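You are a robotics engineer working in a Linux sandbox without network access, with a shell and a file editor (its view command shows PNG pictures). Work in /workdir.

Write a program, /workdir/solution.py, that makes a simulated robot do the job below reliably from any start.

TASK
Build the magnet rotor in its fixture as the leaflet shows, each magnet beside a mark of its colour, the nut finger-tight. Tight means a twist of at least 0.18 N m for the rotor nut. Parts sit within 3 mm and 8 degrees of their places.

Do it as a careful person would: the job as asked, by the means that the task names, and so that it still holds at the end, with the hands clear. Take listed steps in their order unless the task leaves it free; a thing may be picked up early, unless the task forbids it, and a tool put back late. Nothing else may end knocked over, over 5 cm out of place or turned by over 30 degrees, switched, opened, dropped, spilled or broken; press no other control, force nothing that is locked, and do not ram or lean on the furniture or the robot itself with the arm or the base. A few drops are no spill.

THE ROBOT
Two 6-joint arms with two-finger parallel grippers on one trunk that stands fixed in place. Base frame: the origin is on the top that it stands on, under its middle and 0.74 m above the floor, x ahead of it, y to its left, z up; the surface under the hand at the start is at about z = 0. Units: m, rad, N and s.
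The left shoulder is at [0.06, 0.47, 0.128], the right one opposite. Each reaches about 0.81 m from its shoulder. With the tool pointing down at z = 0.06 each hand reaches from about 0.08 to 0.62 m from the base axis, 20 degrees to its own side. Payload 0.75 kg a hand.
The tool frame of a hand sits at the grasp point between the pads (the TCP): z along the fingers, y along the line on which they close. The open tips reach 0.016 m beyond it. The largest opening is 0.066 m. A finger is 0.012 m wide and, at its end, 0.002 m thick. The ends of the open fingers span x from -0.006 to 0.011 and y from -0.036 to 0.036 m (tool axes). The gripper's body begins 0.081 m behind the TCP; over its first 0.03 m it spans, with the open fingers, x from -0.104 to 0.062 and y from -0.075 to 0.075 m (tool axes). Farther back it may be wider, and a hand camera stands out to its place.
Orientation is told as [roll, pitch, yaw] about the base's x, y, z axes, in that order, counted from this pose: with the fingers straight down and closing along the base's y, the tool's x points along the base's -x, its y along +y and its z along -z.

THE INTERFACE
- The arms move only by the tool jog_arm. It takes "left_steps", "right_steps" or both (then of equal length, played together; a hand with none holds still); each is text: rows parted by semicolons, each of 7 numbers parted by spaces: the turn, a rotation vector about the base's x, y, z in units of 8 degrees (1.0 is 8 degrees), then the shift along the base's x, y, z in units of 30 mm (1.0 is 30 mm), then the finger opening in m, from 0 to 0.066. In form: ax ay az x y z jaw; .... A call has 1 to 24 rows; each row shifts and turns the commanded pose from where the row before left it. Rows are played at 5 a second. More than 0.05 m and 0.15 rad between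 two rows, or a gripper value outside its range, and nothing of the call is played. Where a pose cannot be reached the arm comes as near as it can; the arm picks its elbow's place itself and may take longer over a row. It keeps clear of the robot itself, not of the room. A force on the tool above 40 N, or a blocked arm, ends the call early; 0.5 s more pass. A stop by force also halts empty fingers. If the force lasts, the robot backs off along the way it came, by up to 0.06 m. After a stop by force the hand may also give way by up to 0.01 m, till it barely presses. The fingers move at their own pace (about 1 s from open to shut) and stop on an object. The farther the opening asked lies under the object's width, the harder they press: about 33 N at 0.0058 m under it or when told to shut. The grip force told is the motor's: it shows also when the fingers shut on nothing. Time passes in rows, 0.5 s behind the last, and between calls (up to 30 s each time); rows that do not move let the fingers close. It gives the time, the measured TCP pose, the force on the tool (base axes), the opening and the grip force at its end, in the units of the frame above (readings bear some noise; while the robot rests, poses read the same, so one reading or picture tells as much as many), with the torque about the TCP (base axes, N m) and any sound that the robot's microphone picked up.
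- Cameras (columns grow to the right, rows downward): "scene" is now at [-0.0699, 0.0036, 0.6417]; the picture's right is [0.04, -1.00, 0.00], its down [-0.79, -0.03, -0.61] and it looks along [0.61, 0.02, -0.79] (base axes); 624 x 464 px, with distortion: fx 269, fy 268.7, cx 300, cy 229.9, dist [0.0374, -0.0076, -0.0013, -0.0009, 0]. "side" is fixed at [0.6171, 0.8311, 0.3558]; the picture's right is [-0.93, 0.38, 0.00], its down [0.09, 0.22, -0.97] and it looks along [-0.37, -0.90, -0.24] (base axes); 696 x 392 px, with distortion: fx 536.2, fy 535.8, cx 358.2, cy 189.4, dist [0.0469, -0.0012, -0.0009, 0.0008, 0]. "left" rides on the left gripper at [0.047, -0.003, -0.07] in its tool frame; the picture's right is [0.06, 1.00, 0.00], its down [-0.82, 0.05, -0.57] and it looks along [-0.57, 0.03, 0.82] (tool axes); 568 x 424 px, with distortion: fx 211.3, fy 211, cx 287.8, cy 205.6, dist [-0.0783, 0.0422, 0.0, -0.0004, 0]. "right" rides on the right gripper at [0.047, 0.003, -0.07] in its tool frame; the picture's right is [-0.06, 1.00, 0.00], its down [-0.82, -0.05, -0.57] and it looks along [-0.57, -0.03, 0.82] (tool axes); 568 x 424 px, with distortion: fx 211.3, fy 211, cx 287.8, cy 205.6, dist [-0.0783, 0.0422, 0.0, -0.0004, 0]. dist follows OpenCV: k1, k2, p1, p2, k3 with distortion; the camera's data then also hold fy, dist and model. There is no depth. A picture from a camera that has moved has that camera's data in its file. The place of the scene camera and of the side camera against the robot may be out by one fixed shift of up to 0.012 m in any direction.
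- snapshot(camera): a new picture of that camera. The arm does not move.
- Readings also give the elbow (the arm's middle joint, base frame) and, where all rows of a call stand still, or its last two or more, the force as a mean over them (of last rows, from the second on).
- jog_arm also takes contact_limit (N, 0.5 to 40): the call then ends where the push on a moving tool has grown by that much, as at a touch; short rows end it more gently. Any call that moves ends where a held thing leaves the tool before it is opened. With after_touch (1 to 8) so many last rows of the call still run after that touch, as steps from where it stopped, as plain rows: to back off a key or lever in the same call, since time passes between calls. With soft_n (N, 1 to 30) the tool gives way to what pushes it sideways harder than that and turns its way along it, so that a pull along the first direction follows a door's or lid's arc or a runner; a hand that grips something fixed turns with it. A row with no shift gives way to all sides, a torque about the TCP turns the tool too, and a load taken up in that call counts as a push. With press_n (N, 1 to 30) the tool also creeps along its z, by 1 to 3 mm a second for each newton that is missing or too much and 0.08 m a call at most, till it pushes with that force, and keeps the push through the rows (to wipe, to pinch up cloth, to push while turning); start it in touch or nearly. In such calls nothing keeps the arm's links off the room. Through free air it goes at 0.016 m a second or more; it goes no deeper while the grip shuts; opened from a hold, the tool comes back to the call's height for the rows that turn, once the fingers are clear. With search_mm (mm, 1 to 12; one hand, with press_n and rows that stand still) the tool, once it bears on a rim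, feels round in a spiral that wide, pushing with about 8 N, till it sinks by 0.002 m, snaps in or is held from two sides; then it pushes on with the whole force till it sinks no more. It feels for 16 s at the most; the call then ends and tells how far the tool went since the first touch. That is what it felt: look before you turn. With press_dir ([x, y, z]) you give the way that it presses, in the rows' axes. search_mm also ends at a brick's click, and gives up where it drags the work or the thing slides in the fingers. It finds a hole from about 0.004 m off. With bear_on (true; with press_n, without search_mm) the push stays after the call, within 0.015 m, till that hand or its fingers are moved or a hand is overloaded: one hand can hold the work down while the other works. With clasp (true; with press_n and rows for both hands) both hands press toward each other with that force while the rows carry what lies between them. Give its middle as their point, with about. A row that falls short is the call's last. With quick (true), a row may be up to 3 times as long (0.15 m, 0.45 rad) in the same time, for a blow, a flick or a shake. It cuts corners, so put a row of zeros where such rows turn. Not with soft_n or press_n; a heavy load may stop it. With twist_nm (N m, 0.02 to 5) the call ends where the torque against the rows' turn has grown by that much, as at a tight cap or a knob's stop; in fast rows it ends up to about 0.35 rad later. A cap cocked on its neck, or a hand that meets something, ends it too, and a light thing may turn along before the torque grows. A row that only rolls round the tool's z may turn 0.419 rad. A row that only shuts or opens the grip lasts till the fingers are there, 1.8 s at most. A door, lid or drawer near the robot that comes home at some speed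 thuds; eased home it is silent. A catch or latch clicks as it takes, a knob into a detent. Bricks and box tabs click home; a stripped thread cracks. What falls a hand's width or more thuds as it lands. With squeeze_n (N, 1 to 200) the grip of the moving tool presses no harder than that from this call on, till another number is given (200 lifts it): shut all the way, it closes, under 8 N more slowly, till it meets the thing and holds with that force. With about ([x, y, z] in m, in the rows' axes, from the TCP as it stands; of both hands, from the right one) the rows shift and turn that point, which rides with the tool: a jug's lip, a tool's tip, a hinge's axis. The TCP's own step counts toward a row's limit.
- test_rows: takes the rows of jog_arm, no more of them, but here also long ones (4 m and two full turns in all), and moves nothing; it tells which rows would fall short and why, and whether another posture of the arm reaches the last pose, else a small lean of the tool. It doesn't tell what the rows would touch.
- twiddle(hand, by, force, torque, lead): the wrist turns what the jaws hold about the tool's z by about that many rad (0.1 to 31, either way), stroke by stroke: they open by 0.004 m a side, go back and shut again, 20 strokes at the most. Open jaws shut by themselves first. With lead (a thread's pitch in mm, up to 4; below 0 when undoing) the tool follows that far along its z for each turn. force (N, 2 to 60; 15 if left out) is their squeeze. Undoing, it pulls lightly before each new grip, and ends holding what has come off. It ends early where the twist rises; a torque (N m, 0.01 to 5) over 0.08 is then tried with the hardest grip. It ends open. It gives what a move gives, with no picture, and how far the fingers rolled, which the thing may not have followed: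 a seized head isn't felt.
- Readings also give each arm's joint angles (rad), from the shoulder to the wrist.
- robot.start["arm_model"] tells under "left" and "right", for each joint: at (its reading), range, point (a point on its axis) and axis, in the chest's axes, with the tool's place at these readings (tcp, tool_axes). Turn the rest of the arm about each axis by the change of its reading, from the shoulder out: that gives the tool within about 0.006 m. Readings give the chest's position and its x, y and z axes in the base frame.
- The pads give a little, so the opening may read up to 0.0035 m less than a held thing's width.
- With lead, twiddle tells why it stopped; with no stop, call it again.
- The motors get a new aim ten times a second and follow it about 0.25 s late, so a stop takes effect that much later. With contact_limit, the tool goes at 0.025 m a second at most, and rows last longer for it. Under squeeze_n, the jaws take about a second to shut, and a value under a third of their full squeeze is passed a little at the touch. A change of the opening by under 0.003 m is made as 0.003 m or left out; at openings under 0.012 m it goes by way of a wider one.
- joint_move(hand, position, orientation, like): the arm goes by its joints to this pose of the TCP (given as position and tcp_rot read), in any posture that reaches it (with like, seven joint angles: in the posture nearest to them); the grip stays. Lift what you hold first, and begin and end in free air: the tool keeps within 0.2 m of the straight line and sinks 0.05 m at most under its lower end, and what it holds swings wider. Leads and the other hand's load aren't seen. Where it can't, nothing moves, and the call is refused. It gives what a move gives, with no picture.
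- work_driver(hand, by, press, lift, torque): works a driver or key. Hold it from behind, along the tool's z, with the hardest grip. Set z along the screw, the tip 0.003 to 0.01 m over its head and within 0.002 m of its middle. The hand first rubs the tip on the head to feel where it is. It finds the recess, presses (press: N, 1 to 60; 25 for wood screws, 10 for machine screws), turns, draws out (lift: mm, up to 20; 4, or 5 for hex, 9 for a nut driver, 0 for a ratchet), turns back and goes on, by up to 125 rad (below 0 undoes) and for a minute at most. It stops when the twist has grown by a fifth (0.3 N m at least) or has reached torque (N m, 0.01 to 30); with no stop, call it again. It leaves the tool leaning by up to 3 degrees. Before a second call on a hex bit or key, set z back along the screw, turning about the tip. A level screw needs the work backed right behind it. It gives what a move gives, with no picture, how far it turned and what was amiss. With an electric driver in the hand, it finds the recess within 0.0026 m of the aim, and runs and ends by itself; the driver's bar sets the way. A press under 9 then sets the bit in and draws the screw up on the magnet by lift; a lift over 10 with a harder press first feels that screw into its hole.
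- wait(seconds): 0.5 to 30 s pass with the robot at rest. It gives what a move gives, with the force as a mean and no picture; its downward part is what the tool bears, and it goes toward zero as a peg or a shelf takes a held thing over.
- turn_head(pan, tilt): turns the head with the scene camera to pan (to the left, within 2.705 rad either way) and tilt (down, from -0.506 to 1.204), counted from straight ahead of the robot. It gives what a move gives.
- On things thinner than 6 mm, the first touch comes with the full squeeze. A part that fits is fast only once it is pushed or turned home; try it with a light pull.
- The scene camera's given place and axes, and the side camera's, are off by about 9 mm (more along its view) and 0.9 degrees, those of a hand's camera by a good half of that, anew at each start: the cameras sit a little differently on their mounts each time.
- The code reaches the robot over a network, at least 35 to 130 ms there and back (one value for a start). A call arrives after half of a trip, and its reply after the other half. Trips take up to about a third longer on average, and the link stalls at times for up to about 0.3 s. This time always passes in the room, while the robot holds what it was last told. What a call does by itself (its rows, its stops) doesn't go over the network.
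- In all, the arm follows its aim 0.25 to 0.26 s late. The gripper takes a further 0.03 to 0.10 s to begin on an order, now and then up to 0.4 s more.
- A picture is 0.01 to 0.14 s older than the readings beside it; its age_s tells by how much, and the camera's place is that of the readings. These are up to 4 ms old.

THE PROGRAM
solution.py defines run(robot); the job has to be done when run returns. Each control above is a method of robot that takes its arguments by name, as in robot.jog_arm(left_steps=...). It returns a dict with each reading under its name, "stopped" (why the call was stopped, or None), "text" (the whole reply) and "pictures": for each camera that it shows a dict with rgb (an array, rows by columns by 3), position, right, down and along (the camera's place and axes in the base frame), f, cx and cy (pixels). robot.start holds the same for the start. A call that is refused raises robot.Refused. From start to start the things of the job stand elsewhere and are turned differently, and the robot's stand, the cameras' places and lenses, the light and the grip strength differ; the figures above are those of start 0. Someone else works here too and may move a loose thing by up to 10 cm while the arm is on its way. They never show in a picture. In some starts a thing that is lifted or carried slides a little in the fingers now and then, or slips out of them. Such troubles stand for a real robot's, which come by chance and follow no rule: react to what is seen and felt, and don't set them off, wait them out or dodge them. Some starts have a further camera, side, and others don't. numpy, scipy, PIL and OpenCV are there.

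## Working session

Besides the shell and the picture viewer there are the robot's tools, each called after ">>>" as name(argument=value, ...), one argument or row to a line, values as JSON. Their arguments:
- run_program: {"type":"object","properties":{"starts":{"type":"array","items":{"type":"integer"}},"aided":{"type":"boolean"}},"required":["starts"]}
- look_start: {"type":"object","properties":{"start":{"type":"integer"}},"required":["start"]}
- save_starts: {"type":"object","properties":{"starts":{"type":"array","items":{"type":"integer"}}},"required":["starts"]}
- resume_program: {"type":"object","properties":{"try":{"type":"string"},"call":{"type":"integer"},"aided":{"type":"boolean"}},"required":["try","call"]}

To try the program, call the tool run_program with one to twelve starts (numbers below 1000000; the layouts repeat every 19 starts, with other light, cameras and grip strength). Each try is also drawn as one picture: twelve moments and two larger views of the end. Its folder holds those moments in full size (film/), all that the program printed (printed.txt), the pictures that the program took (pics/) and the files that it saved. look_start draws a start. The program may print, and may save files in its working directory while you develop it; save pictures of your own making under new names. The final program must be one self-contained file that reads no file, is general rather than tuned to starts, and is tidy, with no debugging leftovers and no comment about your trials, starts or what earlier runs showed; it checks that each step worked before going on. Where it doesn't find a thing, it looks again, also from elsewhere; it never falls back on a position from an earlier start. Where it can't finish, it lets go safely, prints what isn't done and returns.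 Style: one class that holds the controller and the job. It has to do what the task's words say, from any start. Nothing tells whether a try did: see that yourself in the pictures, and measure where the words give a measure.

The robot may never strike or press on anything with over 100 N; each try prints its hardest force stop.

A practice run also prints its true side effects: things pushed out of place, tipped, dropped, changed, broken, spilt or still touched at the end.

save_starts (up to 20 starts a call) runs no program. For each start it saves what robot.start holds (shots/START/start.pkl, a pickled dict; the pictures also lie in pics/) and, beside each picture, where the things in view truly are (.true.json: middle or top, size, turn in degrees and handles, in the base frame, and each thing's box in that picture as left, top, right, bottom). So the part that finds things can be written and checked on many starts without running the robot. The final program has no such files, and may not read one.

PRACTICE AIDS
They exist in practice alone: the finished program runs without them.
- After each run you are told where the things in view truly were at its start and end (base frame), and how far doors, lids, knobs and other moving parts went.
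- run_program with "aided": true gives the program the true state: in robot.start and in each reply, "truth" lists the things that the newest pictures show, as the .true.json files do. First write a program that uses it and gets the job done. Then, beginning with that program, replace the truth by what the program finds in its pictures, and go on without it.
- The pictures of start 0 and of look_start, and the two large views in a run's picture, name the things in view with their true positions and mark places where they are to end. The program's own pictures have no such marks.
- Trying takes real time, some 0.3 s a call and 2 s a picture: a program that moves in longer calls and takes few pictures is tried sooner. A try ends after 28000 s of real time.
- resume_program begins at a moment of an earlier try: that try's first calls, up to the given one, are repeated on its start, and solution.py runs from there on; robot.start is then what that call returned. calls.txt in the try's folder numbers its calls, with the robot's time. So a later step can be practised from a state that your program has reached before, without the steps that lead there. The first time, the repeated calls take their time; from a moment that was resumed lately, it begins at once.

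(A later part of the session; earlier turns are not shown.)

```bash
cd /workdir && cat src/a_geom.py src/b_vision.py
```

```text
"""Builds the magnet rotor: shaft, core, red magnets, blue magnets, balance ring, nut."""
from functools import partial
from itertools import combinations, product
from types import SimpleNamespace

import cv2
import numpy as np
from scipy.ndimage import maximum_filter1d
from scipy.spatial.transform import Rotation

MM, DEG = 1e-3, np.pi / 180
X, Y, Z = np.eye(3)
DOWN = np.diag([-1.0, 1.0, -1.0])


# ---------------------------------------------------------------- poses (4 x 4 matrices)

def pose(position=(0, 0, 0), axes=None):
    result = np.eye(4)
    result[:3, 3] = position
    if axes is not None:
        result[:3, :3] = axes
    return result


def turn(vector):
    return pose(axes=cv2.Rodrigues(np.asarray(vector, float))[0])


def twist(six):
    return pose(six[:3]) @ turn(six[3:])


def inverse(frame):
    return pose(-frame[:3, :3].T @ frame[:3, 3], frame[:3, :3].T)


def apply(frame, points):
    return np.asarray(points, float) @ frame[:3, :3].T + frame[:3, 3]


def gap(start, end):
    """Shift and rotation vector, in the outer axes, that take one pose to another."""
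    return np.r_[end[:3, 3] - start[:3, 3], Rotation.from_matrix(end[:3, :3] @ start[:3, :3].T).as_rotvec()]


def norm(vector):
    return np.linalg.norm(vector, axis=-1)


def wrap(angle, period=2 * np.pi):
    return (angle + period / 2) % period - period / 2


def heading(vector):
    return np.arctan2(vector[1], vector[0])


def bearing(angle):
    return np.array([np.cos(angle), np.sin(angle), 0.0])


def swing(start, end):
    """The least rotation that takes one direction to another."""
    axis = np.cross(start, end)
    return turn(axis / (norm(axis) + 1e-12) * np.arctan2(norm(axis), np.dot(start, end)))


def upright(frame):
    return pose(frame[:3, 3], swing(frame[:3, 2], Z)[:3, :3] @ frame[:3, :3])


def at_height(frame, height):
    return pose((height - frame[2, 3]) * Z) @ frame


def tool_pose(position, yaw, lean=0.0):
    """Fingers down with the camera behind; a lean tips the fingers forward, along the yaw."""
    return pose(position) @ turn(yaw * Z) @ turn(-lean * Y) @ pose(axes=DOWN)


# ---------------------------------------------------------------- pictures and edge fitting

GAMMA = 2.2


def to_view(picture):
    axes = Rotation.from_matrix(np.c_[picture["right"], picture["down"], picture["along"]]).as_matrix()
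    image = np.asarray(picture["rgb"], np.float32)
    return SimpleNamespace(image=image, light=image ** GAMMA, pose=pose(picture["position"], axes),
                           focus=np.array([picture["f"], picture.get("fy", picture["f"])]),
                           middle=np.array([picture["cx"], picture["cy"]]),
                           lens=np.array(picture.get("dist", np.zeros(5)), float), hidden=None)


def project(view, points):
    local = apply(inverse(view.pose), points)
    x, y = (np.clip(local[..., i] / np.maximum(local[..., 2], 1e-3), -2.2, 2.2) for i in (0, 1))
    r = x * x + y * y
    k1, k2, p1, p2, k3 = view.lens
    scale = 1 + r * (k1 + r * (k2 + r * k3))
    bent = [x * scale + 2 * p1 * x * y + p2 * (r + 2 * x * x), y * scale + p1 * (r + 2 * y * y) + 2 * p2 * x * y]
    return np.stack(bent, -1) * view.focus + view.middle


def sample(image, pixels):
    grid = pixels.astype(np.float32).reshape(-1, pixels.shape[-2], 2)
    values = cv2.remap(image, grid[..., 0], grid[..., 1], cv2.INTER_LINEAR, borderMode=cv2.BORDER_REPLICATE)
    return values.reshape(pixels.shape[:-1] + image.shape[2:])


def in_sight(view, pixels):
    size = np.array(view.image.shape[1::-1])
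    inside = ((pixels > 2) & (pixels < size - 3)).all(-1)
    if view.hidden is not None:
        column, row = np.moveaxis(np.clip(pixels, 0, size - 1).astype(int), -1, 0)
        inside &= view.hidden[row, column] == 0
    return inside


def hide(view, *solids):
    """The same view with the convex hulls of some point sets marked as covered."""
    hidden = np.zeros(view.image.shape[:2], np.uint8) if view.hidden is None else view.hidden.copy()
    for points in solids:
        hull = cv2.convexHull(np.round(project(view, points)).astype(np.int32))
        cv2.fillConvexPoly(hidden, hull, 1)
        cv2.polylines(hidden, [hull], True, 1, 4)
    return SimpleNamespace(**{**vars(view), "hidden": hidden})


def outline_pixels(view, frame, edges):
    """Where edge points fall in the picture, with the outward normal and the tangent there."""
    pixels = project(view, apply(frame, edges[:, :3]))
    along = project(view, apply(frame, edges[:, :3] + 1e-4 * edges[:, 3:6])) - pixels
    along /= norm(along)[:, None] + 1e-12
    return pixels, np.c_[-along[:, 1], along[:, 0]], along


def trace(view, frame, edges, reach):
    """The picture's edge next to each model point, within reach pixels, of the colour step it asks for."""
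    pixels, out, along = outline_pixels(view, frame, edges)
    steps = np.arange(-reach - 2, reach + 2.1, 0.5)
    strip = (pixels[:, None, None] + steps[:, None, None] * out[:, None, None]
             + np.array([-1.5, -0.5, 0.5, 1.5])[:, None] * along[:, None, None])
    profile = sample(view.light, strip).mean(2)
    level = (profile.mean((1, 2), keepdims=True) + 20 ** GAMMA) ** (1 - 1 / GAMMA)
    change = (profile[:, 5:-1] - profile[:, 1:-5]) / (GAMMA * level)
    slope = np.where(edges[:, 6:].any(1)[:, None], (change * edges[:, None, 6:]).sum(-1), 0.4 * norm(change))
    steps, middle = steps[4:-4], slope[:, 1:-1]
    peaks = (middle >= slope[:, 2:]) & (middle > slope[:, :-2]) & (middle > 3)
    merit = peaks * np.sqrt(np.abs(middle)) * np.exp(-0.5 * (steps / reach) ** 2)
    best, rows = merit.argmax(1), np.arange(len(edges))
    before, at, after = (slope[rows, best + i] for i in range(3))
    offset = steps[best] + 0.25 * (before - after) / np.minimum(before - 2 * at + after, -1e-6) * (merit.max(1) > 0)
    visible = in_sight(view, pixels)
    return pixels + offset[:, None] * out, out, visible & (merit.max(1) > 0), visible


def fit(view, model, guess, doubt, reaches=(4, 3, 2, 1.5)):
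    """Pose of a model from its edges. doubt: how far the guess may be out along and about its own axes.

    Returns the pose and the share of the visible edge points that agree with it."""
    six, doubt = np.zeros(6), np.asarray(doubt, float)
    for reach in reaches:
        edges = model(apply(inverse(guess @ twist(six)), view.pose[:3, 3]))
        found, out, good, visible = trace(view, guess @ twist(six), edges, reach)
        if good.sum() < 8:
            return guess, 0.0

        def misses(values):
            return ((project(view, apply(guess @ twist(values), edges[good, :3])) - found[good]) * out[good]).sum(1)

        slopes = np.array([(misses(six + 1e-5 * unit) - misses(six)) / 1e-5 for unit in np.eye(6)]).T
        for _ in range(5):
            miss = misses(six)
            weight = 1 / (1 + (miss / (reach / 4)) ** 2) / max(0.8, reach / 2) ** 2
            six -= np.linalg.solve(slopes.T @ (slopes * weight[:, None]) + np.diag(doubt ** -2),
                                   slopes.T @ (weight * miss) + six / doubt ** 2)
    agree = np.sum(np.abs(misses(six)) < 0.8)
    return guess @ twist(six), agree / max(visible.sum(), 0.3 * len(edges))


def support(view, frame, model):
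    """How much of a model's colour steps the picture shows at this very pose."""
    edges = model(apply(inverse(frame), view.pose[:3, 3]))
    if not len(edges):
        return 0.0
    pixels, out, _ = outline_pixels(view, frame, edges)
    left, right = sample(view.image, np.stack([pixels - 1.2 * out, pixels + 1.2 * out]))
    return np.clip(((right - left) * edges[:, 6:]).sum(1), -8, 12) @ in_sight(view, pixels)


def best_turn(sightings, model, period=2 * np.pi):
    """The turn about a thing's own axis that its pictures support best, and the lead over any other."""
    angles = np.arange(0, period, 2 * DEG)
    scores = np.array([sum(support(view, frame @ turn(angle * Z), model) for view, frame in sightings)
                       for angle in angles])
    scores = (2 * scores + np.roll(scores, 1) + np.roll(scores, -1)) / 4
    best = angles[scores.argmax()]
    return best, scores.max() - scores[np.abs(wrap(angles - best, period)) > 20 * DEG].max()


def slide(view, model, guess, span):
    """Shifts a guess across the line of sight, by up to span pixels, to where its edges fit best."""
    edges = model(apply(inverse(guess), view.pose[:3, 3]))
    pixels, out, _ = outline_pixels(view, guess, edges)
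    smooth = cv2.GaussianBlur(view.image, (0, 0), 1.3)
    slopes = np.stack([cv2.Sobel(smooth, -1, *order) / 8 for order in ((1, 0), (0, 1))], -1)
    if view.hidden is not None:
        slopes[view.hidden > 0] = 0
    slopes = np.pad(slopes, ((2 * span, 2 * span), (2 * span, 2 * span), (0, 0), (0, 0)))
    votes = np.zeros((2 * span + 1, 2 * span + 1))
    for (column, row), normal, colour in zip(np.round(pixels).astype(int) + span, out, edges[:, 6:]):
        patch = slopes[max(row, 0):row + 2 * span + 1, max(column, 0):column + 2 * span + 1]
        if min(row, column) >= 0 and patch.shape[:2] == votes.shape:
            across = patch @ normal
            step = across @ colour if colour.any() else 0.3 * norm(across)
            votes += np.clip(step, -2, 5) - np.minimum(0.15 * norm(patch @ [normal[1], -normal[0]]), 2.5)
    row, column = np.unravel_index(votes.argmax(), votes.shape)
    centre = apply(guess, edges[:, :3].mean(0))
    sight = centre - view.pose[:3, 3]
    across = np.linalg.svd(sight[None])[2][1:]
    per_metre = (project(view, centre + 1e-4 * across) - project(view, centre)) / 1e-4
    return pose(np.linalg.solve(per_metre.T, [column - span, row - span]) @ across) @ guess


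def locate(view, model, guess, span):
    """The pose of a model that shows within span pixels of a guess, and the quality of that fit.

    The guess may be out by a shift, by a turn of the camera, or by a tilt."""
    def starts():
        eye, slid = view.pose[:3, 3], slide(view, model, guess, span)
        yield from (slid, guess, pose(eye) @ swing(guess[:3, 3] - eye, slid[:3, 3] - eye) @ pose(-eye) @ guess)
        if best[1] < 0.7:
            yield from (slide(view, model, guess @ turn(3 * DEG * axis), span) for axis in (X, Y, -X, -Y))

    best = guess, 0.0
    for start in starts():
        rough, _ = fit(view, model, start, [0.015] * 3 + [0.05] * 3, (8, 5, 3))
        seen, quality = fit(view, model, rough, [0.01] * 3 + [0.03] * 3)
        if quality > best[1] + 0.03:
            best = seen, quality
        if best[1] > 0.85:
            break
    return best


# Edge models are rows of point, tangent and the colour step from the tangent's left to its right.
ANY = (0.0, 0.0, 0.0)
TO_TABLE = (-1.0, 1.0, 0.0)
TO_BRIGHT = (0.2, 0.2, 0.2)
TO_DARK = (-0.2, -0.2, -0.2)
FROM_BRASS = (-0.9, 0.5, 0.3)
FROM_YELLOW = (-0.25, -0.25, 0.5)
FROM_COLOUR = {"red": (-0.5, 0.25, 0.25), "blue": (0.4, 0.1, -0.5)}


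def line(start, end, count, step, trim=0.12):
    start, end = np.array(start, float), np.array(end, float)
    share = np.linspace(trim, 1 - trim, count)[:, None]
    return np.c_[start + share * (end - start), np.tile(np.r_[(end - start) / norm(end - start), step], (count, 1))]


def arc(radius, height, count, step, first=0.0, last=2 * np.pi):
    angle = first + (last - first) * (np.arange(count) + 0.5) / count
    cos, sin = np.cos(angle), np.sin(angle)
    return np.c_[radius * cos, radius * sin, np.full(count, height), -sin, cos, 0 * cos, np.tile(step, (count, 1))]


def oblong(x0, x1, half, height, counts, step, trim=0.15):
    corners = [(x0, -half, height), (x1, -half, height), (x1, half, height), (x0, half, height)]
    return np.vstack([line(corners[i], corners[(i + 1) % 4], counts[i % 2], step, trim) for i in range(4)])


def flanks(eye, radius, low, high, count, step):
    """The two lines along which an upright cylinder is seen to end."""
    spread = np.arccos(min(radius / max(norm(eye[:2]), 1e-6), 1.0))
    right, left = (radius * bearing(heading(eye) + side * spread) for side in (1, -1))
    return np.vstack([line(right + low * Z, right + high * Z, count, step),
                      line(left + high * Z, left + low * Z, count, step)])


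def moved(frame, edges):
    return np.c_[apply(frame, edges[:, :3]), edges[:, 3:6] @ frame[:3, :3].T, edges[:, 6:]]
```

```bash
cd /workdir && cat src/c_models.py src/c_search.py
```

```text
# ---------------------------------------------------------------- the things of the job
# Each has its origin in the middle of its foot. Keys and keyways point along -x.

PLATE_TOP, BOSS_TOP, COLLAR_TOP, SHAFT_TOP = 0.010, 0.038, 0.047, 0.120
CORE_HEIGHT, RING_HEIGHT, NUT_HEIGHT = 0.040, 0.009, 0.011
MAGNET = np.array([0.018, 0.005, 0.040])
SLOT_RADIUS, TRAY_TOP, POCKET, STAND_TOP, TIPS = 0.021, 0.006, 0.016, 0.045, 0.0157


def plate_edges(eye, half_x, half_y, rim):
    sides = []
    for k, (out, along) in enumerate([(half_x, half_y), (half_y, half_x)] * 2):
        height = 0.001 if eye @ bearing(k * np.pi / 2) > out else rim
        side = line((out, -along, height), (out, along, height), 18, TO_TABLE, 0.08)
        sides.append(moved(turn(k * np.pi / 2 * Z), side))
    return np.vstack(sides)


def base_edges(eye):
    return np.vstack([plate_edges(eye, 0.05, 0.06, 0.0086),
                      oblong(-0.0429, -0.033, 0.0279, PLATE_TOP, (3, 16), FROM_YELLOW)])


def fixture_edges(eye):
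    top = BOSS_TOP - 0.0003
    flat = line((0.022, -0.0125, top), (0.022, 0.0125, top), 8, TO_DARK)
    return np.vstack([base_edges(eye), arc(0.00713, top, 16, TO_BRIGHT, -2.4, 2.4),
                      oblong(-0.0217, -0.0118, 0.0017, top, (4, 1), FROM_YELLOW, 0.25)]
                     + [moved(turn(k * np.pi / 3 * Z), flat) for k in range(6)])


def rim_edges(eye, radius, height):
    """The upper rim of a brass disc, but for the stretch where its side shows."""
    skip = np.arccos(min(radius / max(norm(eye[:2]), 1e-6), 1.0))
    return arc(radius, height, 44, FROM_BRASS, heading(eye) + skip, heading(eye) + 2 * np.pi - skip)


def pilot_edges(eye):
    near = heading(eye)
    return np.vstack([arc(0.00454, SHAFT_TOP, 14, ANY), arc(0.00605, 0.1185, 8, ANY, near - 1.2, near + 1.2),
                      flanks(eye, 0.00605, 0.110, 0.118, 4, ANY)])


def shaft_edges(eye):
    near, rim = heading(eye), rim_edges(eye, 0.028, COLLAR_TOP)
    return np.vstack([rim[rim[:, :3] @ bearing(near) > -0.026], pilot_edges(eye),
                      arc(0.0278, COLLAR_TOP, 8, ANY, near - 0.7, near + 0.7),
                      flanks(eye, 0.00705, 0.096, 0.107, 5, ANY)])


def key_turn(sightings):
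    """The turn of the shaft at which pictures show the dark end of its key, and whether they do show it.

    If not, the turn is that of the side which they face least."""
    angles = np.arange(0, 360, 2) * DEG
    heights = np.array([[79.5, 81, 82.5], [71.5, 73, 74.5], [86.5, 87.5, 88.5]]) * MM
    points = -0.008 * np.c_[np.cos(angles), np.sin(angles), 0 * angles] + heights[..., None, None] * Z
    darkness, facing, nearness = np.zeros((3, len(angles)))
    for view, shaft in sightings:
        aside = wrap(angles - heading(-apply(inverse(shaft), view.pose[:3, 3])))
        end, below, above = np.log(sample(view.image, project(view, apply(shaft, points)))[..., 0] + 10).mean(1)
        weight = np.maximum(1 - np.abs(aside) / (55 * DEG), 0)
        darkness += weight * (0.4 * below + 0.6 * above - end)
        facing += weight
        nearness += np.cos(aside)
    darkness = darkness / (facing + 0.15)
    darkness = sum(np.roll(darkness, step) * (9 - abs(step)) for step in range(-8, 9)) / 81
    best = darkness.argmax()
    shown = darkness[best] > 0.13 and facing[best] > 0.35
    return angles[best if shown else nearness.argmin()], shown


def slot_colour(slot):
    return "red" if slot % 2 else "blue"


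def core_rims(eye):
    return np.vstack([arc(0.029, CORE_HEIGHT, 48, ANY), arc(0.0083, CORE_HEIGHT, 16, TO_BRIGHT),
                      arc(0.0186, CORE_HEIGHT, 24, TO_DARK), arc(0.0243, CORE_HEIGHT, 24, TO_BRIGHT)])


def core_edges(eye, filled=()):
    parts = [arc(0.029, CORE_HEIGHT, 48, ANY), arc(0.00815, CORE_HEIGHT, 16, TO_BRIGHT, -2.4, 2.4)]
    for slot in range(6):
        mark = oblong(0.0126, 0.0169, 0.0046, CORE_HEIGHT, (2, 3), FROM_COLOUR[slot_colour(slot)], 0.25)
        mouth = oblong(0.0182, 0.0238, 0.0093, CORE_HEIGHT, (3, 7), TO_BRIGHT)
        parts.append(moved(turn(slot * np.pi / 3 * Z), mark if slot in filled else np.vstack([mark, mouth])))
    return np.vstack(parts)


def keyway_edges(eye):
    return np.vstack([line((-0.0082, y, CORE_HEIGHT), (-0.0109, y, CORE_HEIGHT), 4, TO_BRIGHT if y > 0 else TO_DARK)
                      for y in (0.0027, -0.0027)]
                     + [line((-0.0109, 0.0027, CORE_HEIGHT), (-0.0109, -0.0027, CORE_HEIGHT), 6, TO_BRIGHT),
                        arc(0.00815, CORE_HEIGHT, 6, TO_DARK, np.pi - 0.25, np.pi + 0.25)])


def ring_edges(eye):
    near = heading(eye)
    return np.vstack([rim_edges(eye, 0.028, RING_HEIGHT), arc(0.0278, RING_HEIGHT, 8, ANY, near - 0.7, near + 0.7),
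                      arc(0.0084, RING_HEIGHT, 16, ANY)])


def nut_edges(eye):
    far = heading(-eye)
    return np.vstack([arc(0.01144, NUT_HEIGHT, 36, ANY), arc(0.00844, NUT_HEIGHT, 12, ANY, far - 1.9, far + 1.9),
                      arc(0.00703, 0.0095, 24, ANY), arc(0.00703, 0.0016, 8, ANY, far - 0.8, far + 0.8)])


def hexagon_turn(view, nut):
    """The least turn that puts the nut's corners, which show grey beside its top, on its x axis."""
    rings = np.array([arc(radius, 0.0104, 72, ANY)[:, :3] for radius in (0.0124, 0.0128)])
    pixels = project(view, apply(nut, rings))
    red, green, blue = np.moveaxis(np.log(sample(view.image, pixels) + 10), -1, 0)
    grey, seen = red + blue - 2 * green + 0.15 * green, in_sight(view, pixels)
    return np.angle(np.sum(seen * (grey - np.median(grey)) * np.exp(6j * np.arctan2(rings[..., 1], rings[..., 0])))) / 6


def magnet_edges(eye, colour, covered=0.0):
    """The outline of a magnet with rounded edges, above the height to which a pocket covers it."""
    rounding, middle = 0.0007, MAGNET * Z / 2
    inner, sides = MAGNET / 2 - rounding, [np.zeros((0, 9))]
    for along, size in zip(np.eye(3), MAGNET):
        for signs in ((1, 1), (1, -1), (-1, 1), (-1, -1)):
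            quadrant = signs[0] * np.roll(along, 1) + signs[1] * np.roll(along, 2)
            for way in (along, -along):
                normal = np.cross(way, eye - middle - quadrant * inner)
                if (normal * quadrant >= 0).all():
                    spot = middle + quadrant * inner + rounding * normal / norm(normal)
                    sides.append(line(spot - way * inner, spot + way * inner, 5 + int(size / 0.004),
                                      FROM_COLOUR[colour], 0.08))
    edges = np.vstack(sides)
    return edges[edges[:, 2] >= covered]


def tint(rgb, colour):
    """How strongly pixels have a magnet's colour: above 0.3 on magnets, below 0.2 on all else but the marks."""
    red, green, blue = np.moveaxis(np.log(rgb + 10), -1, 0)
    return red - np.maximum(green, blue) if colour == "red" else blue - np.maximum(green, red)


def slid_magnet(view, magnet, colour):
    """Where a magnet has slid and swivelled to between the fingers, and how well the picture bears that out.

    The hand's camera sees it edge on: its foot, then a bright side, then a dull top."""
    eye = apply(inverse(magnet), view.pose[:3, 3])
    near = np.sign(eye[0])

    def angle(x, z):
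        return np.arctan2(near * (eye[0] - x), eye[2] - z)

    def shows(step):
        return np.tanh(3 * maximum_filter1d(step, 11))

    x, z = (np.interp(np.arange(0, 3, 0.005), range(4), way) * MM
            for way in (near * np.array([32, 9, 9, -28]), [0, 0, 40, 40]))
    steps = np.arange(angle(x[0], z[0]), angle(x[-1], z[-1]), 0.001)
    x, z = (np.interp(steps, angle(x, z), way) for way in (x, z))
    path = np.array([np.c_[x, np.full(len(x), y), z] for y in (-MM, 0, MM)])
    rgb = sample(view.image, project(view, apply(magnet, path))).mean(0)
    strength, light = tint(rgb, colour), np.log(rgb.max(1) + 10)
    no_side, no_top = np.cumsum(strength < np.array([[0.15], [-0.02]]), 1) / 20
    gain, dimming = np.roll(strength, -6) - np.roll(strength, 6), np.roll(light, 6) - np.roll(light, -6)

    shift, drop, tilt = np.meshgrid(np.arange(-5, 5.1, 0.5) * MM, np.arange(-9, 9.1, 0.5) * MM, np.arange(-45, 46) * DEG)
    corners = [(shift + across * np.cos(tilt) + up * np.sin(tilt), 0.035 - drop + up * np.cos(tilt) - across * np.sin(tilt))
               for across, up in MM * np.array([(8.7 * near, -34.7), (8.7 * near, 4.7), (-8.7 * near, 4.7)])]
    foot, crease, end = (np.clip((angle(*corner) - steps[0]) * 1000, 9, len(steps) - 9).astype(int) for corner in corners)
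    foot = np.minimum(foot, crease)
    scores = (shows(gain)[foot - 7] + shows(dimming)[crease + 6] + shows(-gain)[end - 4]
              - np.abs(no_side[crease - 4] - no_side[foot + 4]) - np.abs(no_top[end - 8] - no_top[crease]))
    change = norm(np.stack([shift / 0.002, drop / 0.005, tilt / 0.3], -1))
    best = np.unravel_index((scores - 0.25 * change).argmax(), scores.shape)
    return magnet @ pose([shift[best], 0, 0.035 - drop[best]]) @ turn(tilt[best] * Y) @ pose(-0.035 * Z), scores[best] / 3


def tray_edges(eye):
    return plate_edges(eye, 0.0475, 0.066, 0.005)


def rotor_edges(eye, built, spared=()):
    """The fixture and the round outlines of the parts that are built in, as far as these or others do not hide them."""
    edges = fixture_edges(eye)
    if "shaft" in built:
        edges = np.vstack([edges, moved(pose(PLATE_TOP * Z), pilot_edges(eye))])
    if "ring" in built:
        edges = np.vstack([edges, rim_edges(eye, 0.028, PARTS["ring"].seat + RING_HEIGHT)])
    elif "core" in built:
        edges = np.vstack([edges, arc(0.029, PARTS["core"].seat + CORE_HEIGHT, 48, ANY)])
    for name in {*built, *spared} - set(COLOURS):
        for solid in PARTS[name].solids:
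            for height in PARTS[name].seat + np.linspace(solid[0, 2], solid[-1, 2], 5):
                share = (height - edges[:, 2:3]) / (eye[2] - edges[:, 2:3])
                crossing = norm(edges[:, :2] + share * (eye[:2] - edges[:, :2]))
                edges = edges[(share[:, 0] < 0.03) | (crossing > norm(solid[0, :2]) + 0.001) | (edges[:, 2] > 0.104)]
    return edges


def finger_edges(opening):
    """Outline of the finger ends, in the tool's frame, as the hand's camera sees it."""
    sides = []
    for side in (1, -1):
        corners = MM * np.array([[12.8, 10.4, -5], [8.75, 1.5, 15.6], [8.75, -0.2, 15.6],
                                 [-1.3, -0.2, 15.7], [-14.4, 3.5, -20]])
        corners = (corners + opening / 2 * Y) * [1, side, 1]
        for first, count in ((0, 14), (2, 8), (3, 14)):
            sides.append(line(*corners[first:first + 2][::side], count, TO_BRIGHT))
    return np.vstack(sides)


def finger_solids(opening):
    """Corner points of the two fingers, in the tool's frame."""
    layers = [(-1.3, 8.8, 0, 2, 15.7), (-8, 12.5, 1.7, 10.4, -5), (-22, 18, 5, 22, -50)]
    corners = MM * np.array([(x, y, z) for *xs, inner, outer, z in layers for x in xs for y in (inner, outer)])
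    return [(corners + opening / 2 * Y) * [1, side, 1] for side in (1, -1)]


def drum(radius, low, high):
    return np.vstack([arc(radius, height, 16, ANY)[:, :3] for height in (low, high)])


def slab(x0, x1, half, height):
    xs, ys = np.linspace(x0, x1, 2 + int((x1 - x0) / 0.015)), np.linspace(-half, half, 2 + int(half / 0.0075))
    return np.array([(x, y, height) for x in xs for y in ys])


def hand_points(opening):
    """Points on the outside of a hand, in the tool's frame."""
    fingers = [(15.7, -2, 9, 2), (5, -7, 11, 6), (-5, -12, 13, 11), (-28, -17, 17, 17), (-50, -22, 22, 22)]
    body = [(-62, -30, 30, 80), (-62, 30, 68, 28), (-78, -110, -30, 34), (-111, -110, 68, 45), (-170, -55, 55, 50)]
    return np.vstack([slab(x0 * MM, x1 * MM, opening / 2 + out * MM, z * MM) for z, x0, x1, out in fingers]
                     + [slab(x0 * MM, x1 * MM, half * MM, z * MM) for z, x0, x1, half in body])


def part(edges, solids, grips, turns, **sizes):
    """grips: the hand's yaws on it. turns: its yaws that fit the rotor. tips: where the finger ends hold it.
    seat: height of its foot in the rotor. mouth and stop: how far over the seat it starts to fit and is let go.
    aim: how closely it must meet the mouth. doubts: how well a picture tells its height and tilt."""
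    return SimpleNamespace(edges=edges, solids=solids, height=max(solid[:, 2].max() for solid in solids),
                           radius=max(norm(solid[:, :2]).max() for solid in solids),
                           grips=np.array(grips) * DEG, turns=np.array(turns) * DEG, **sizes)


COLOURS = ("red", "blue")
ALL_ROUND = range(-160, 181, 20)
PARTS = {
    "shaft": part(shaft_edges, [drum(0.028, 0.041, 0.048), drum(0.011, 0, SHAFT_TOP)],
                  ALL_ROUND, [0], width=0.016, tips=0.070,
                  seat=0.010, mouth=0.028, stop=-0.002, aim=0.0006, doubts=(0.003, 0.3 * DEG)),
    "core": part(core_edges, [drum(0.029, 0, CORE_HEIGHT)], ALL_ROUND, [0], width=0.058, tips=0.020,
                 seat=0.058, mouth=0.072, stop=-0.002, aim=0.0015, doubts=(0.0005, 0.2 * DEG)),
    "ring": part(ring_edges, [drum(0.028, 0, RING_HEIGHT)], ALL_ROUND, ALL_ROUND, width=0.056, tips=0.002,
                 seat=0.098, mouth=0.032, stop=-0.002, aim=0.0015, doubts=(0.003, 1.5 * DEG)),
    "nut": part(nut_edges, [drum(0.014, 0, NUT_HEIGHT)], range(-120, 181, 60), ALL_ROUND, width=0.024, tips=0.002,
                seat=0.107, mouth=0.023, stop=0.008, aim=0.001, doubts=(0.005, 4 * DEG)),
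    **{colour: part(partial(magnet_edges, colour=colour),
                    [np.array(list(product((-0.5, 0.5), (-0.5, 0.5), (0, 1)))) * MAGNET], [0, 180], [0, 180],
                    width=0.005, tips=0.031, seat=0.058, mouth=0.040, stop=0.024, aim=0.0006,
                    doubts=(0.01, 4 * DEG)) for colour in COLOURS},
}
TIGHT = 0.42  # N m as read, which includes the wrist's own friction
STEPS = ([("shaft", None), ("core", None)] + [(slot_colour(slot), slot) for slot in (1, 3, 5, 0, 2, 4)]
         + [("ring", None), ("nut", None)])


def in_slot(slot):
    """A magnet's pose in the core."""
    return np.eye(4) if slot is None else turn(slot * np.pi / 3 * Z) @ pose(SLOT_RADIUS * X) @ turn(np.pi / 2 * Z)


def approach_opening(item):
    return min(item.width + 0.018, OPEN)


def grip_pose(item, yaw, lean):
    """The tool's pose on a part, with the middle of the finger ends near the part's axis."""
    return tool_pose((item.tips + 0.005 * abs(np.sin(lean))) * Z, yaw, lean) @ pose([-0.002, 0, -TIPS])


# ---------------------------------------------------------------- coarse search over the whole table

CELL = 0.002
CELLS = np.stack(np.meshgrid(np.arange(-0.2, 0.76, CELL), np.arange(-0.56, 0.56, CELL), [0.0], indexing="ij"), -1)[:, :, 0]


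def plan(view, height):
    """The picture laid out on a level plane, as maps from 0 to 1 of what each cell looks like."""
    pixels = project(view, CELLS + height * Z)
    seen = in_sight(view, pixels) & (apply(inverse(view.pose), CELLS + height * Z)[..., 2] > 0.05)
    red, green, blue = np.moveaxis(np.log(sample(view.image, pixels) + 12), -1, 0)
    table = seen & (green - red > 0.12) & (green > blue - 0.05)
    if table.sum() < 500:
        table = seen | ~seen
    warm, light = red - green - np.median((red - green)[table]), green - np.median(green[table])
    yellow = (red + green) / 2 - blue - np.median(((red + green) / 2 - blue)[table])
    maps = dict(thing=(warm - 0.05) / 0.13, light=light / 2 + 0.5, yellow=(yellow - 0.05) / 0.25,
                glare=(red - 5.35) / 0.15, red=(red - green - 0.25) / 0.25, blue=(blue - green - 0.15) / 0.2)
    return SimpleNamespace(**{name: (np.clip(cells, 0, 1) * seen).astype(np.float32) for name, cells in maps.items()})


def band(cells, inner, outer):
    """For each cell, the mean of a map between two distances from it."""
    steps = np.arange(-int(outer / CELL), int(outer / CELL) + 1) * CELL
    distance = np.hypot(steps[:, None], steps)
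    kernel = ((distance >= inner) & (distance <= outer)).astype(np.float32)
    return cv2.filter2D(cells, -1, kernel / kernel.sum())


def patch(cells, half_x, half_y, x=0.0, y=0.0):
    """For each cell, the mean of a map over an oblong at some offset from it."""
    means = cv2.blur(cells, (2 * round(half_y / CELL) + 1, 2 * round(half_x / CELL) + 1))
    return np.roll(means, (-round(x / CELL), -round(y / CELL)), (0, 1))


def likeness(view, name):
    """For each cell, how much the picture looks as if the named thing stood there."""
    if name == "fixture":
        top = plan(view, PLATE_TOP)
        ends = np.minimum(*(patch(top.thing * (1 - top.light), 0.025, 0.008, 0, side * 0.048) for side in (1, -1)))
        label = patch(top.yellow * top.thing, 0.003, 0.024, -0.038) - patch(top.yellow, 0.003, 0.024, -0.026)
        return np.minimum(2 * ends, 1) * (label + 0.3) * (1.1 - band(top.thing, 0.08, 0.09))
    if name == "tray":
        top = plan(view, 0.036)
        return np.minimum(patch(top.red, 0.01, 0.05, -0.026), patch(top.blue, 0.01, 0.05, 0.026)) * 4
    if name == "stand":
        foot, top = plan(view, 0.005), plan(view, STAND_TOP)
        hole = band(top.light, 0.011, 0.016) - band(top.light, 0, 0.005)
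        return (patch(foot.thing * np.minimum(2.2 * foot.light, 1), 0.028, 0.028) - band(foot.thing, 0.05, 0.06)
                - band(foot.yellow, 0, 0.028) + 2 * np.minimum(hole, 0.3))
    if name == "nut":
        top = plan(view, NUT_HEIGHT)
        hole = band(top.light, 0.008, 0.011) - band(top.light, 0, 0.004)
        return (band(top.thing, 0.007, 0.012) - 1.5 * band(top.thing, 0.017, 0.023) - band(top.yellow, 0, 0.012)
                + 2 * np.minimum(hole, 0.3) - 0.2)
    top = plan(view, {"shaft": COLLAR_TOP, "core": CORE_HEIGHT, "ring": RING_HEIGHT}[name])
    body, brass = np.maximum(top.thing, top.blue), top.thing * np.maximum(top.yellow, top.glare)
    disc = band(body, 0.012, 0.027) - band(body, 0.032, 0.038)
    if name == "core":
        slots = band(top.light, 0.025, 0.028) + band(top.light, 0.011, 0.016) - 2 * band(top.light, 0.019, 0.023)
        hole = band(top.light, 0.011, 0.016) - band(top.light, 0, 0.005)
        return disc - band(brass, 0.018, 0.024) + np.minimum(2 * slots, 0.2) + np.minimum(2 * hole, 0.2) - 0.2
    disc = (disc + band(brass, 0.013, 0.026) - band(brass, 0.031, 0.036)) / 2
    if name == "ring":
        return disc * (0.7 + 0.3 * np.minimum(6 * (band(top.light, 0.012, 0.018) - band(top.light, 0, 0.005)), 1))
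    thread = plan(view, 0.105)
    return disc * (0.7 + 0.3 * band(thread.thing * (1 - np.maximum(thread.yellow, thread.glare)), 0, 0.005))


def leaflet_distance(view):
    """For each cell, how far it lies from the stretch of table that the standing leaflet covers."""
    top = plan(view, 0.0)
    paper = (cv2.blur(top.thing * (top.light > 0.42) * (CELLS[..., 0] > 0.2), (5, 5)) > 0.5).astype(np.uint8)
    paper = cv2.morphologyEx(paper, cv2.MORPH_OPEN, np.ones((7, 7), np.uint8))
    outlines = cv2.findContours(paper, cv2.RETR_EXTERNAL, cv2.CHAIN_APPROX_SIMPLE)[0]
    large = [outline for outline in outlines if cv2.contourArea(outline) * CELL ** 2 > 0.012]
    paper = cv2.drawContours(np.zeros_like(paper), large, -1, 1, cv2.FILLED)
    paper = cv2.morphologyEx(paper, cv2.MORPH_OPEN, cv2.getStructuringElement(cv2.MORPH_ELLIPSE, (35, 35)))
    return np.minimum(cv2.distanceTransform(1 - paper, cv2.DIST_L2, 5) * CELL - 0.008, 1.0)


def cell_of(points):
    index = np.clip(np.round((points - CELLS[0, 0])[..., :2] / CELL), 0, np.array(CELLS.shape[:2]) - 1)
    return tuple(np.moveaxis(index.astype(int), -1, 0))


def peaks(scores, count, least):
    """The best places on a map of scores, each with its score."""
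    scores, places = scores.copy(), []
    while len(places) < count and scores.max() > least:
        places.append((CELLS[np.unravel_index(scores.argmax(), scores.shape)], scores.max()))
        scores[norm(CELLS - places[-1][0]) < 0.03] = 0
    return places
```

```bash
cd /workdir && cat src/d_arm.py
```

```text
# ---------------------------------------------------------------- arm kinematics

REAL_JOINTS = [0, 1, 3, 4, 5, 6]
LAST_JOINT = np.eye(6)[5]
LEAST_ELBOW, LEAST_AIM = 0.52, 0.42  # the arm is straight at an elbow angle of 0.19
FRICTION = np.array([0.002, 0.012, 0.006, 0.003, 0.004, 0.002])
PLAY = np.array([0.2, 0.3, 0.3, 1.5, 1.5, 1.0]) * DEG
OPEN, HOVER = 0.066, 0.165


def to_chain(model, chest):
    """An arm's joints. The arms are mirror images: sense times the last joint's angle grows clockwise from above."""
    axes = np.array(model["axis"])[REAL_JOINTS]
    return SimpleNamespace(axes=axes / norm(axes)[:, None], sense=np.sign(axes[0, 2]),
                           points=np.array(model["point"])[REAL_JOINTS] + chest,
                           zero=np.array(model["at"])[REAL_JOINTS], limits=np.array(model["range"])[REAL_JOINTS],
                           tool=pose(np.add(model["tcp"], chest),
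                                     Rotation.from_matrix(np.transpose(model["tool_axes"])).as_matrix()))


def forward(chain, joints):
    """The tool's pose, and how it shifts and turns with each joint."""
    frame, axes, points = np.eye(4), [], []
    for axis, point, angle in zip(chain.axes, chain.points, joints - chain.zero):
        axes.append(frame[:3, :3] @ axis)
        points.append(apply(frame, point))
        frame = frame @ pose(point) @ turn(angle * axis) @ pose(-point)
    frame = frame @ chain.tool
    return frame, np.c_[np.cross(axes, frame[:3, 3] - points), axes].T


def solve(chain, goal, seed=None):
    """Joint angles for a pose of the tool, or None where there are none."""
    if seed is None:
        waist = heading(goal[:3, 3] - chain.points[1])
        seed = [chain.sense * waist, 0.4, 1.3, 0.0, 1.2, chain.sense * wrap(waist - heading(goal[:3, 1]) + np.pi / 2)]
    joints = np.array(seed, float)
    for _ in range(30):
        frame, slopes = forward(chain, joints)
        miss = gap(frame, goal)
        if np.abs(miss).max() < 2e-6:
            return joints
        step = np.linalg.solve(slopes.T @ slopes + 1e-7 * np.eye(6), slopes.T @ miss)
        joints += step * min(1.0, 0.4 / np.abs(step).max())
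    return None


def within_reach(chain, joints):
    return (joints is not None and joints[2] > LEAST_ELBOW
            and (joints > chain.limits[:, 0] + 0.1).all() and (joints < chain.limits[:, 1] - 0.1).all())


class Trouble(Exception):
    """A step did not work out."""


# ---------------------------------------------------------------- controller and job

class RotorBuilder:
    """Drives the two arms by sight and builds the rotor with them."""

    def __init__(self, robot):
        self.robot = robot
        self.arms = [self.new_arm(side) for side in ("right", "left")]
        self.note(robot.start)
        for arm in self.arms:
            arm.aim = arm.joints.copy()
            arm.lens = inverse(arm.read) @ to_view(robot.start["pictures"][arm.side]).pose
        self.places, self.wrong, self.mounted, self.slots, self.leaflet = {}, [], [], [], None

    def new_arm(self, side):
        """A joint rests where its aim, less its sag and the lead that friction takes up, puts it.

        errors: offsets of the six joints, the camera's mounting error, and the fixture's x, y and yaw."""
        start = self.robot.start
        doubt = np.r_[np.array([1, 1.5, 1.5, 2, 2, 2]) * DEG, [0.0004] * 3, [0.5 * DEG] * 3, 0.02, 0.02, 2 * DEG]
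        return SimpleNamespace(side=side, chain=to_chain(start["arm_model"][side], start["chest position"]),
                               jaw=OPEN, load=None, knows_fixture=False, sag=np.zeros(6), lead=np.zeros(6), mount=np.eye(4),
                               errors=np.zeros(15), doubt=np.diag(doubt ** 2))

    # ------------------------------------------------------------ moving

    def note(self, reply):
        self.stopped = reply["stopped"]
        for arm in self.arms:
            axes = Rotation.from_euler("xyz", reply[arm.side + "_tcp_rot"]).as_matrix() @ DOWN
            arm.joints = np.array(reply[arm.side + "_joint angles"])[REAL_JOINTS]
            arm.width, arm.force = reply[arm.side + "_width"], np.array(reply[arm.side + "_wrist_force"])
            arm.twist = reply[arm.side + "_moment"][2]
            self.note_pose(arm, pose(reply[arm.side + "_position"], axes))
        return reply

    def note_pose(self, arm, read):
        joints = solve(arm.chain, read, arm.joints)
        arm.read, arm.joints = read, arm.joints if joints is None else joints

    def tool(self, arm):
        """Where the tool truly is, as far as its camera has shown."""
        return forward(arm.chain, arm.joints + arm.errors[:6])[0]

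    def play(self, arm, aims, **options):
        """Takes the commanded pose through a list of joint aims."""
        rows, last = [], forward(arm.chain, arm.aim)[0]
        aims = np.array(aims)
        aims[:, 2] = np.maximum(aims[:, 2], LEAST_AIM)
        for aim in aims:
            following = forward(arm.chain, aim)[0]
            step, last = gap(last, following), following
            count = int(max(norm(step[:3]) / 0.046, norm(step[3:]) / 0.145)) + 1
            units = np.r_[step[3:] / (8 * DEG), step[:3] / 0.03] / count
            rows += [" ".join(f"{value:.4f}" for value in (*units, arm.jaw))] * count
        arm.aim = aims[-1]
        for first in range(0, len(rows), 24):
            self.note(self.robot.jog_arm(**{arm.side + "_steps": ";".join(rows[first:first + 24])}, **options))
            if self.stopped:
                arm.aim, arm.lead = arm.joints + arm.sag, np.zeros(6)
                if "left the tool" in self.stopped:
                    arm.load = None
                raise Trouble(f"the {arm.side} arm was stopped: {self.stopped}")

    def track(self, arm, joints, goal, pace):
        """True joint angles along a straight line to a goal."""
        last, origin, track = solve(arm.chain, goal), forward(arm.chain, joints)[0][:3, 3], [joints]
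        if last is None:
            raise Trouble(f"the {arm.side} arm cannot reach {np.round(goal[:3, 3], 3)}")
        count = int(max(norm(goal[:3, 3] - origin) / pace, np.abs(last - joints).max() / 0.13)) + 1
        for share in np.arange(1, count + 1) / count:
            seed = joints + share * (last - joints)
            frame = pose(origin + share * (goal[:3, 3] - origin), forward(arm.chain, seed)[0][:3, :3])
            solved = solve(arm.chain, frame, seed)
            track.append(seed if solved is None else solved)
        return np.array(track)

    def glide(self, arm, goal, pace=0.03, free=True):
        """Moves along a straight line, leading each joint by its friction. Free moves teach the sag.

        A stretched arm with a load bends slowly, since its friction then reads as a hard push."""
        track, aims = self.track(arm, arm.joints + arm.errors[:6], goal, pace) - arm.errors[:6], []
        for step, joints in zip(np.diff(track, axis=0), track[1:]):
            arm.lead = arm.lead + (np.sign(step) * FRICTION - arm.lead) * np.minimum(np.abs(step) / 0.003, 1)
            count = 1 + int(bool(arm.load) * (step[1] < 0) * max(step[2], 0) / max(0.015, 0.15 * (joints[2] - 0.7)))
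            aims += [joints - step * rest / count + arm.sag + arm.lead for rest in reversed(range(count))]
        self.play(arm, aims + aims[-1:] * (1 + (pace > 0.01)))
        travel = norm((track[-1] - track[0])[:3])
        arm.doubt[:6, :6] += np.eye(6) * (0.006 * norm(track[-1] - track[0])) ** 2
        if free:
            arm.sag = np.clip(arm.sag + (0.9 if travel > 0.1 else 0.6) * (track[-1] - arm.joints), -0.1, 0.1)

    def settle(self, arm, goal, held, within=0.002, pace=0.01):
        """Brings a thing at some pose in the hand to rest near a goal."""
        for _ in range(4):
            miss = gap(self.tool(arm) @ held, goal)
            if norm(miss[:3] * [1, 1, 0.6]) < within and norm(miss[3:]) < 8 * within:
                return
            self.glide(arm, goal @ inverse(held), pace)

    def nudge(self, arm, held, *moves):
        """Takes the aim through small shifts and turns of a thing at some pose in the hand."""
        aim = forward(arm.chain, arm.aim)[0]
        pivot = pose((aim @ held)[:3, 3])
        aims = [solve(arm.chain, pivot @ twist(move) @ inverse(pivot) @ aim, arm.aim) for move in moves]
        if any(joints is None for joints in aims):
            raise Trouble(f"the {arm.side} arm is at the end of its reach")
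        self.play(arm, aims + aims[-1:])

    def sink(self, arm, seat, held, end=0.0, step=0.0018, gain=0.5, force=5.0, rolls=()):
        """Comes down over a seat in short steps, correcting the way after each, to the height end or until
        it presses with some force. There it tries rolls to and fro. Returns how far the thing is from the seat."""
        miss, owed, rolls = gap(self.tool(arm) @ held, seat), 0.0, list(rolls)
        free = max(arm.force[2], 2.0)
        while -miss[2] > end + 0.0005:
            down = min(step if owed < step else 0.0018, 0.0008 - miss[2] - end)
            if owed < 0.002 or (owed < 0.014 and arm.force[2] < free + force):
                self.nudge(arm, held, np.r_[gain * miss[:2], -down, 0, 0, gain * miss[5] * (abs(miss[5]) > 0.008)])
            elif rolls and -miss[2] > end + 0.0045:
                down, roll = 0.0, rolls.pop(0)
                self.nudge(arm, held, *([0, 0, 0, 0, 0, roll * np.sin(phase)] for phase in np.arange(1, 17) * np.pi / 8))
            else:
                break
            before, miss = miss, gap(self.tool(arm) @ held, seat)
            sunk = miss[2] - before[2]
            owed = max(owed + down - sunk, 0.0) * (0.6 if sunk > 0.0008 else 1.0)
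        return -miss[:3]

    def ease(self, arm):
        """Takes the downward push off, so that the hand stays where it is when the fingers open."""
        self.nudge(arm, np.eye(4), [0, 0, np.clip((arm.force[2] - 1) / 1100, 0.002, 0.014), 0, 0, 0])

    def roll(self, arm, angle, **options):
        """Turns the hand clockwise by its last joint alone. Returns whether it got there without a stop."""
        shares = np.linspace(0, 1, int(abs(angle) / 0.14) + 2)[1:]
        try:
            self.play(arm, [arm.aim + share * angle * arm.chain.sense * LAST_JOINT for share in (*shares, 1.0)], **options)
        except Trouble:
            return False
        return True

    def grip(self, arm, opening, **options):
        arm.jaw = opening
        self.play(arm, [arm.aim] * 3, **options)

    # ------------------------------------------------------------ seeing

    def snap(self, arm):
        view = to_view(self.robot.snapshot(camera=arm.side)["pictures"][arm.side])
        self.note_pose(arm, view.pose @ inverse(arm.lens))
        return view

    def calibrate_camera(self, arm):
        """Finds how the hand's camera sits on its mount from where the open fingers show."""
        view = self.snap(arm)
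        sight = arm.read[:3, 3] - view.pose[:3, 3]

        def model(eye):
            return finger_edges(arm.width)

        guesses = [slide(view, model, pose(share * sight) @ arm.read, 32) for share in (-0.12, -0.06, 0, 0.06, 0.12)]
        seen, quality = max((fit(view, model, guess, [0.01] * 3 + [0.008] * 3, (5, 3, 2, 1.5)) for guess in guesses),
                            key=lambda result: result[1])
        arm.mount = inverse(seen) @ arm.read
        return quality > 0.7

    def camera_pose(self, arm):
        return self.tool(arm) @ twist(arm.errors[6:12]) @ arm.mount @ arm.lens

    def look(self, arm):
        """A picture from the hand, with the camera's true place and the fingers marked as covering."""
        view = self.snap(arm)
        view.pose = self.camera_pose(arm)
        return hide(view, *(apply(self.tool(arm), finger) for finger in finger_solids(arm.width)))

    def learn_errors(self, arm, view, seen, level=0.0, doubts=(0.0005, 0.2 * DEG), landmark=False):
        """Corrects the arm's errors by a thing that is known to stand upright at a given level.

        The fixture is a landmark as well. Returns the thing's pose after the correction."""
        tool, slopes = forward(arm.chain, arm.joints + arm.errors[:6])
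        slopes = np.c_[slopes, np.kron(np.eye(2), tool[:3, :3]), -np.eye(6)[:, [0, 1, 5]]]
        slopes[:3, :12] += np.cross(slopes[3:, :12].T, seen[:3, 3] - tool[:3, 3]).T
        rows = list(range(6)) if landmark else [2, 3, 4]
        expected = self.fixture_pose(arm) if landmark else upright(pose(seen[:3, 3] * [1, 1, 0], seen[:3, :3]))
        miss, slopes = gap(seen, pose(level * Z) @ expected)[rows], slopes[rows]
        noise = np.diag(np.repeat(doubts, 3)[rows] ** 2)
        self.surprise = miss @ np.linalg.solve(slopes @ arm.doubt @ slopes.T + noise, miss)
        if self.surprise > 4 * len(rows):
            arm.doubt[:6, :6] += np.diag(PLAY ** 2)
        gain = arm.doubt @ slopes.T @ np.linalg.inv(slopes @ arm.doubt @ slopes.T + noise)
        arm.errors += gain @ miss
        arm.doubt -= gain @ slopes @ arm.doubt
        before, view.pose = view.pose, self.camera_pose(arm)
        return view.pose @ inverse(before) @ seen

    def fixture_pose(self, arm):
        return pose([*arm.errors[12:14], 0.0]) @ turn(arm.errors[14] * Z)
```

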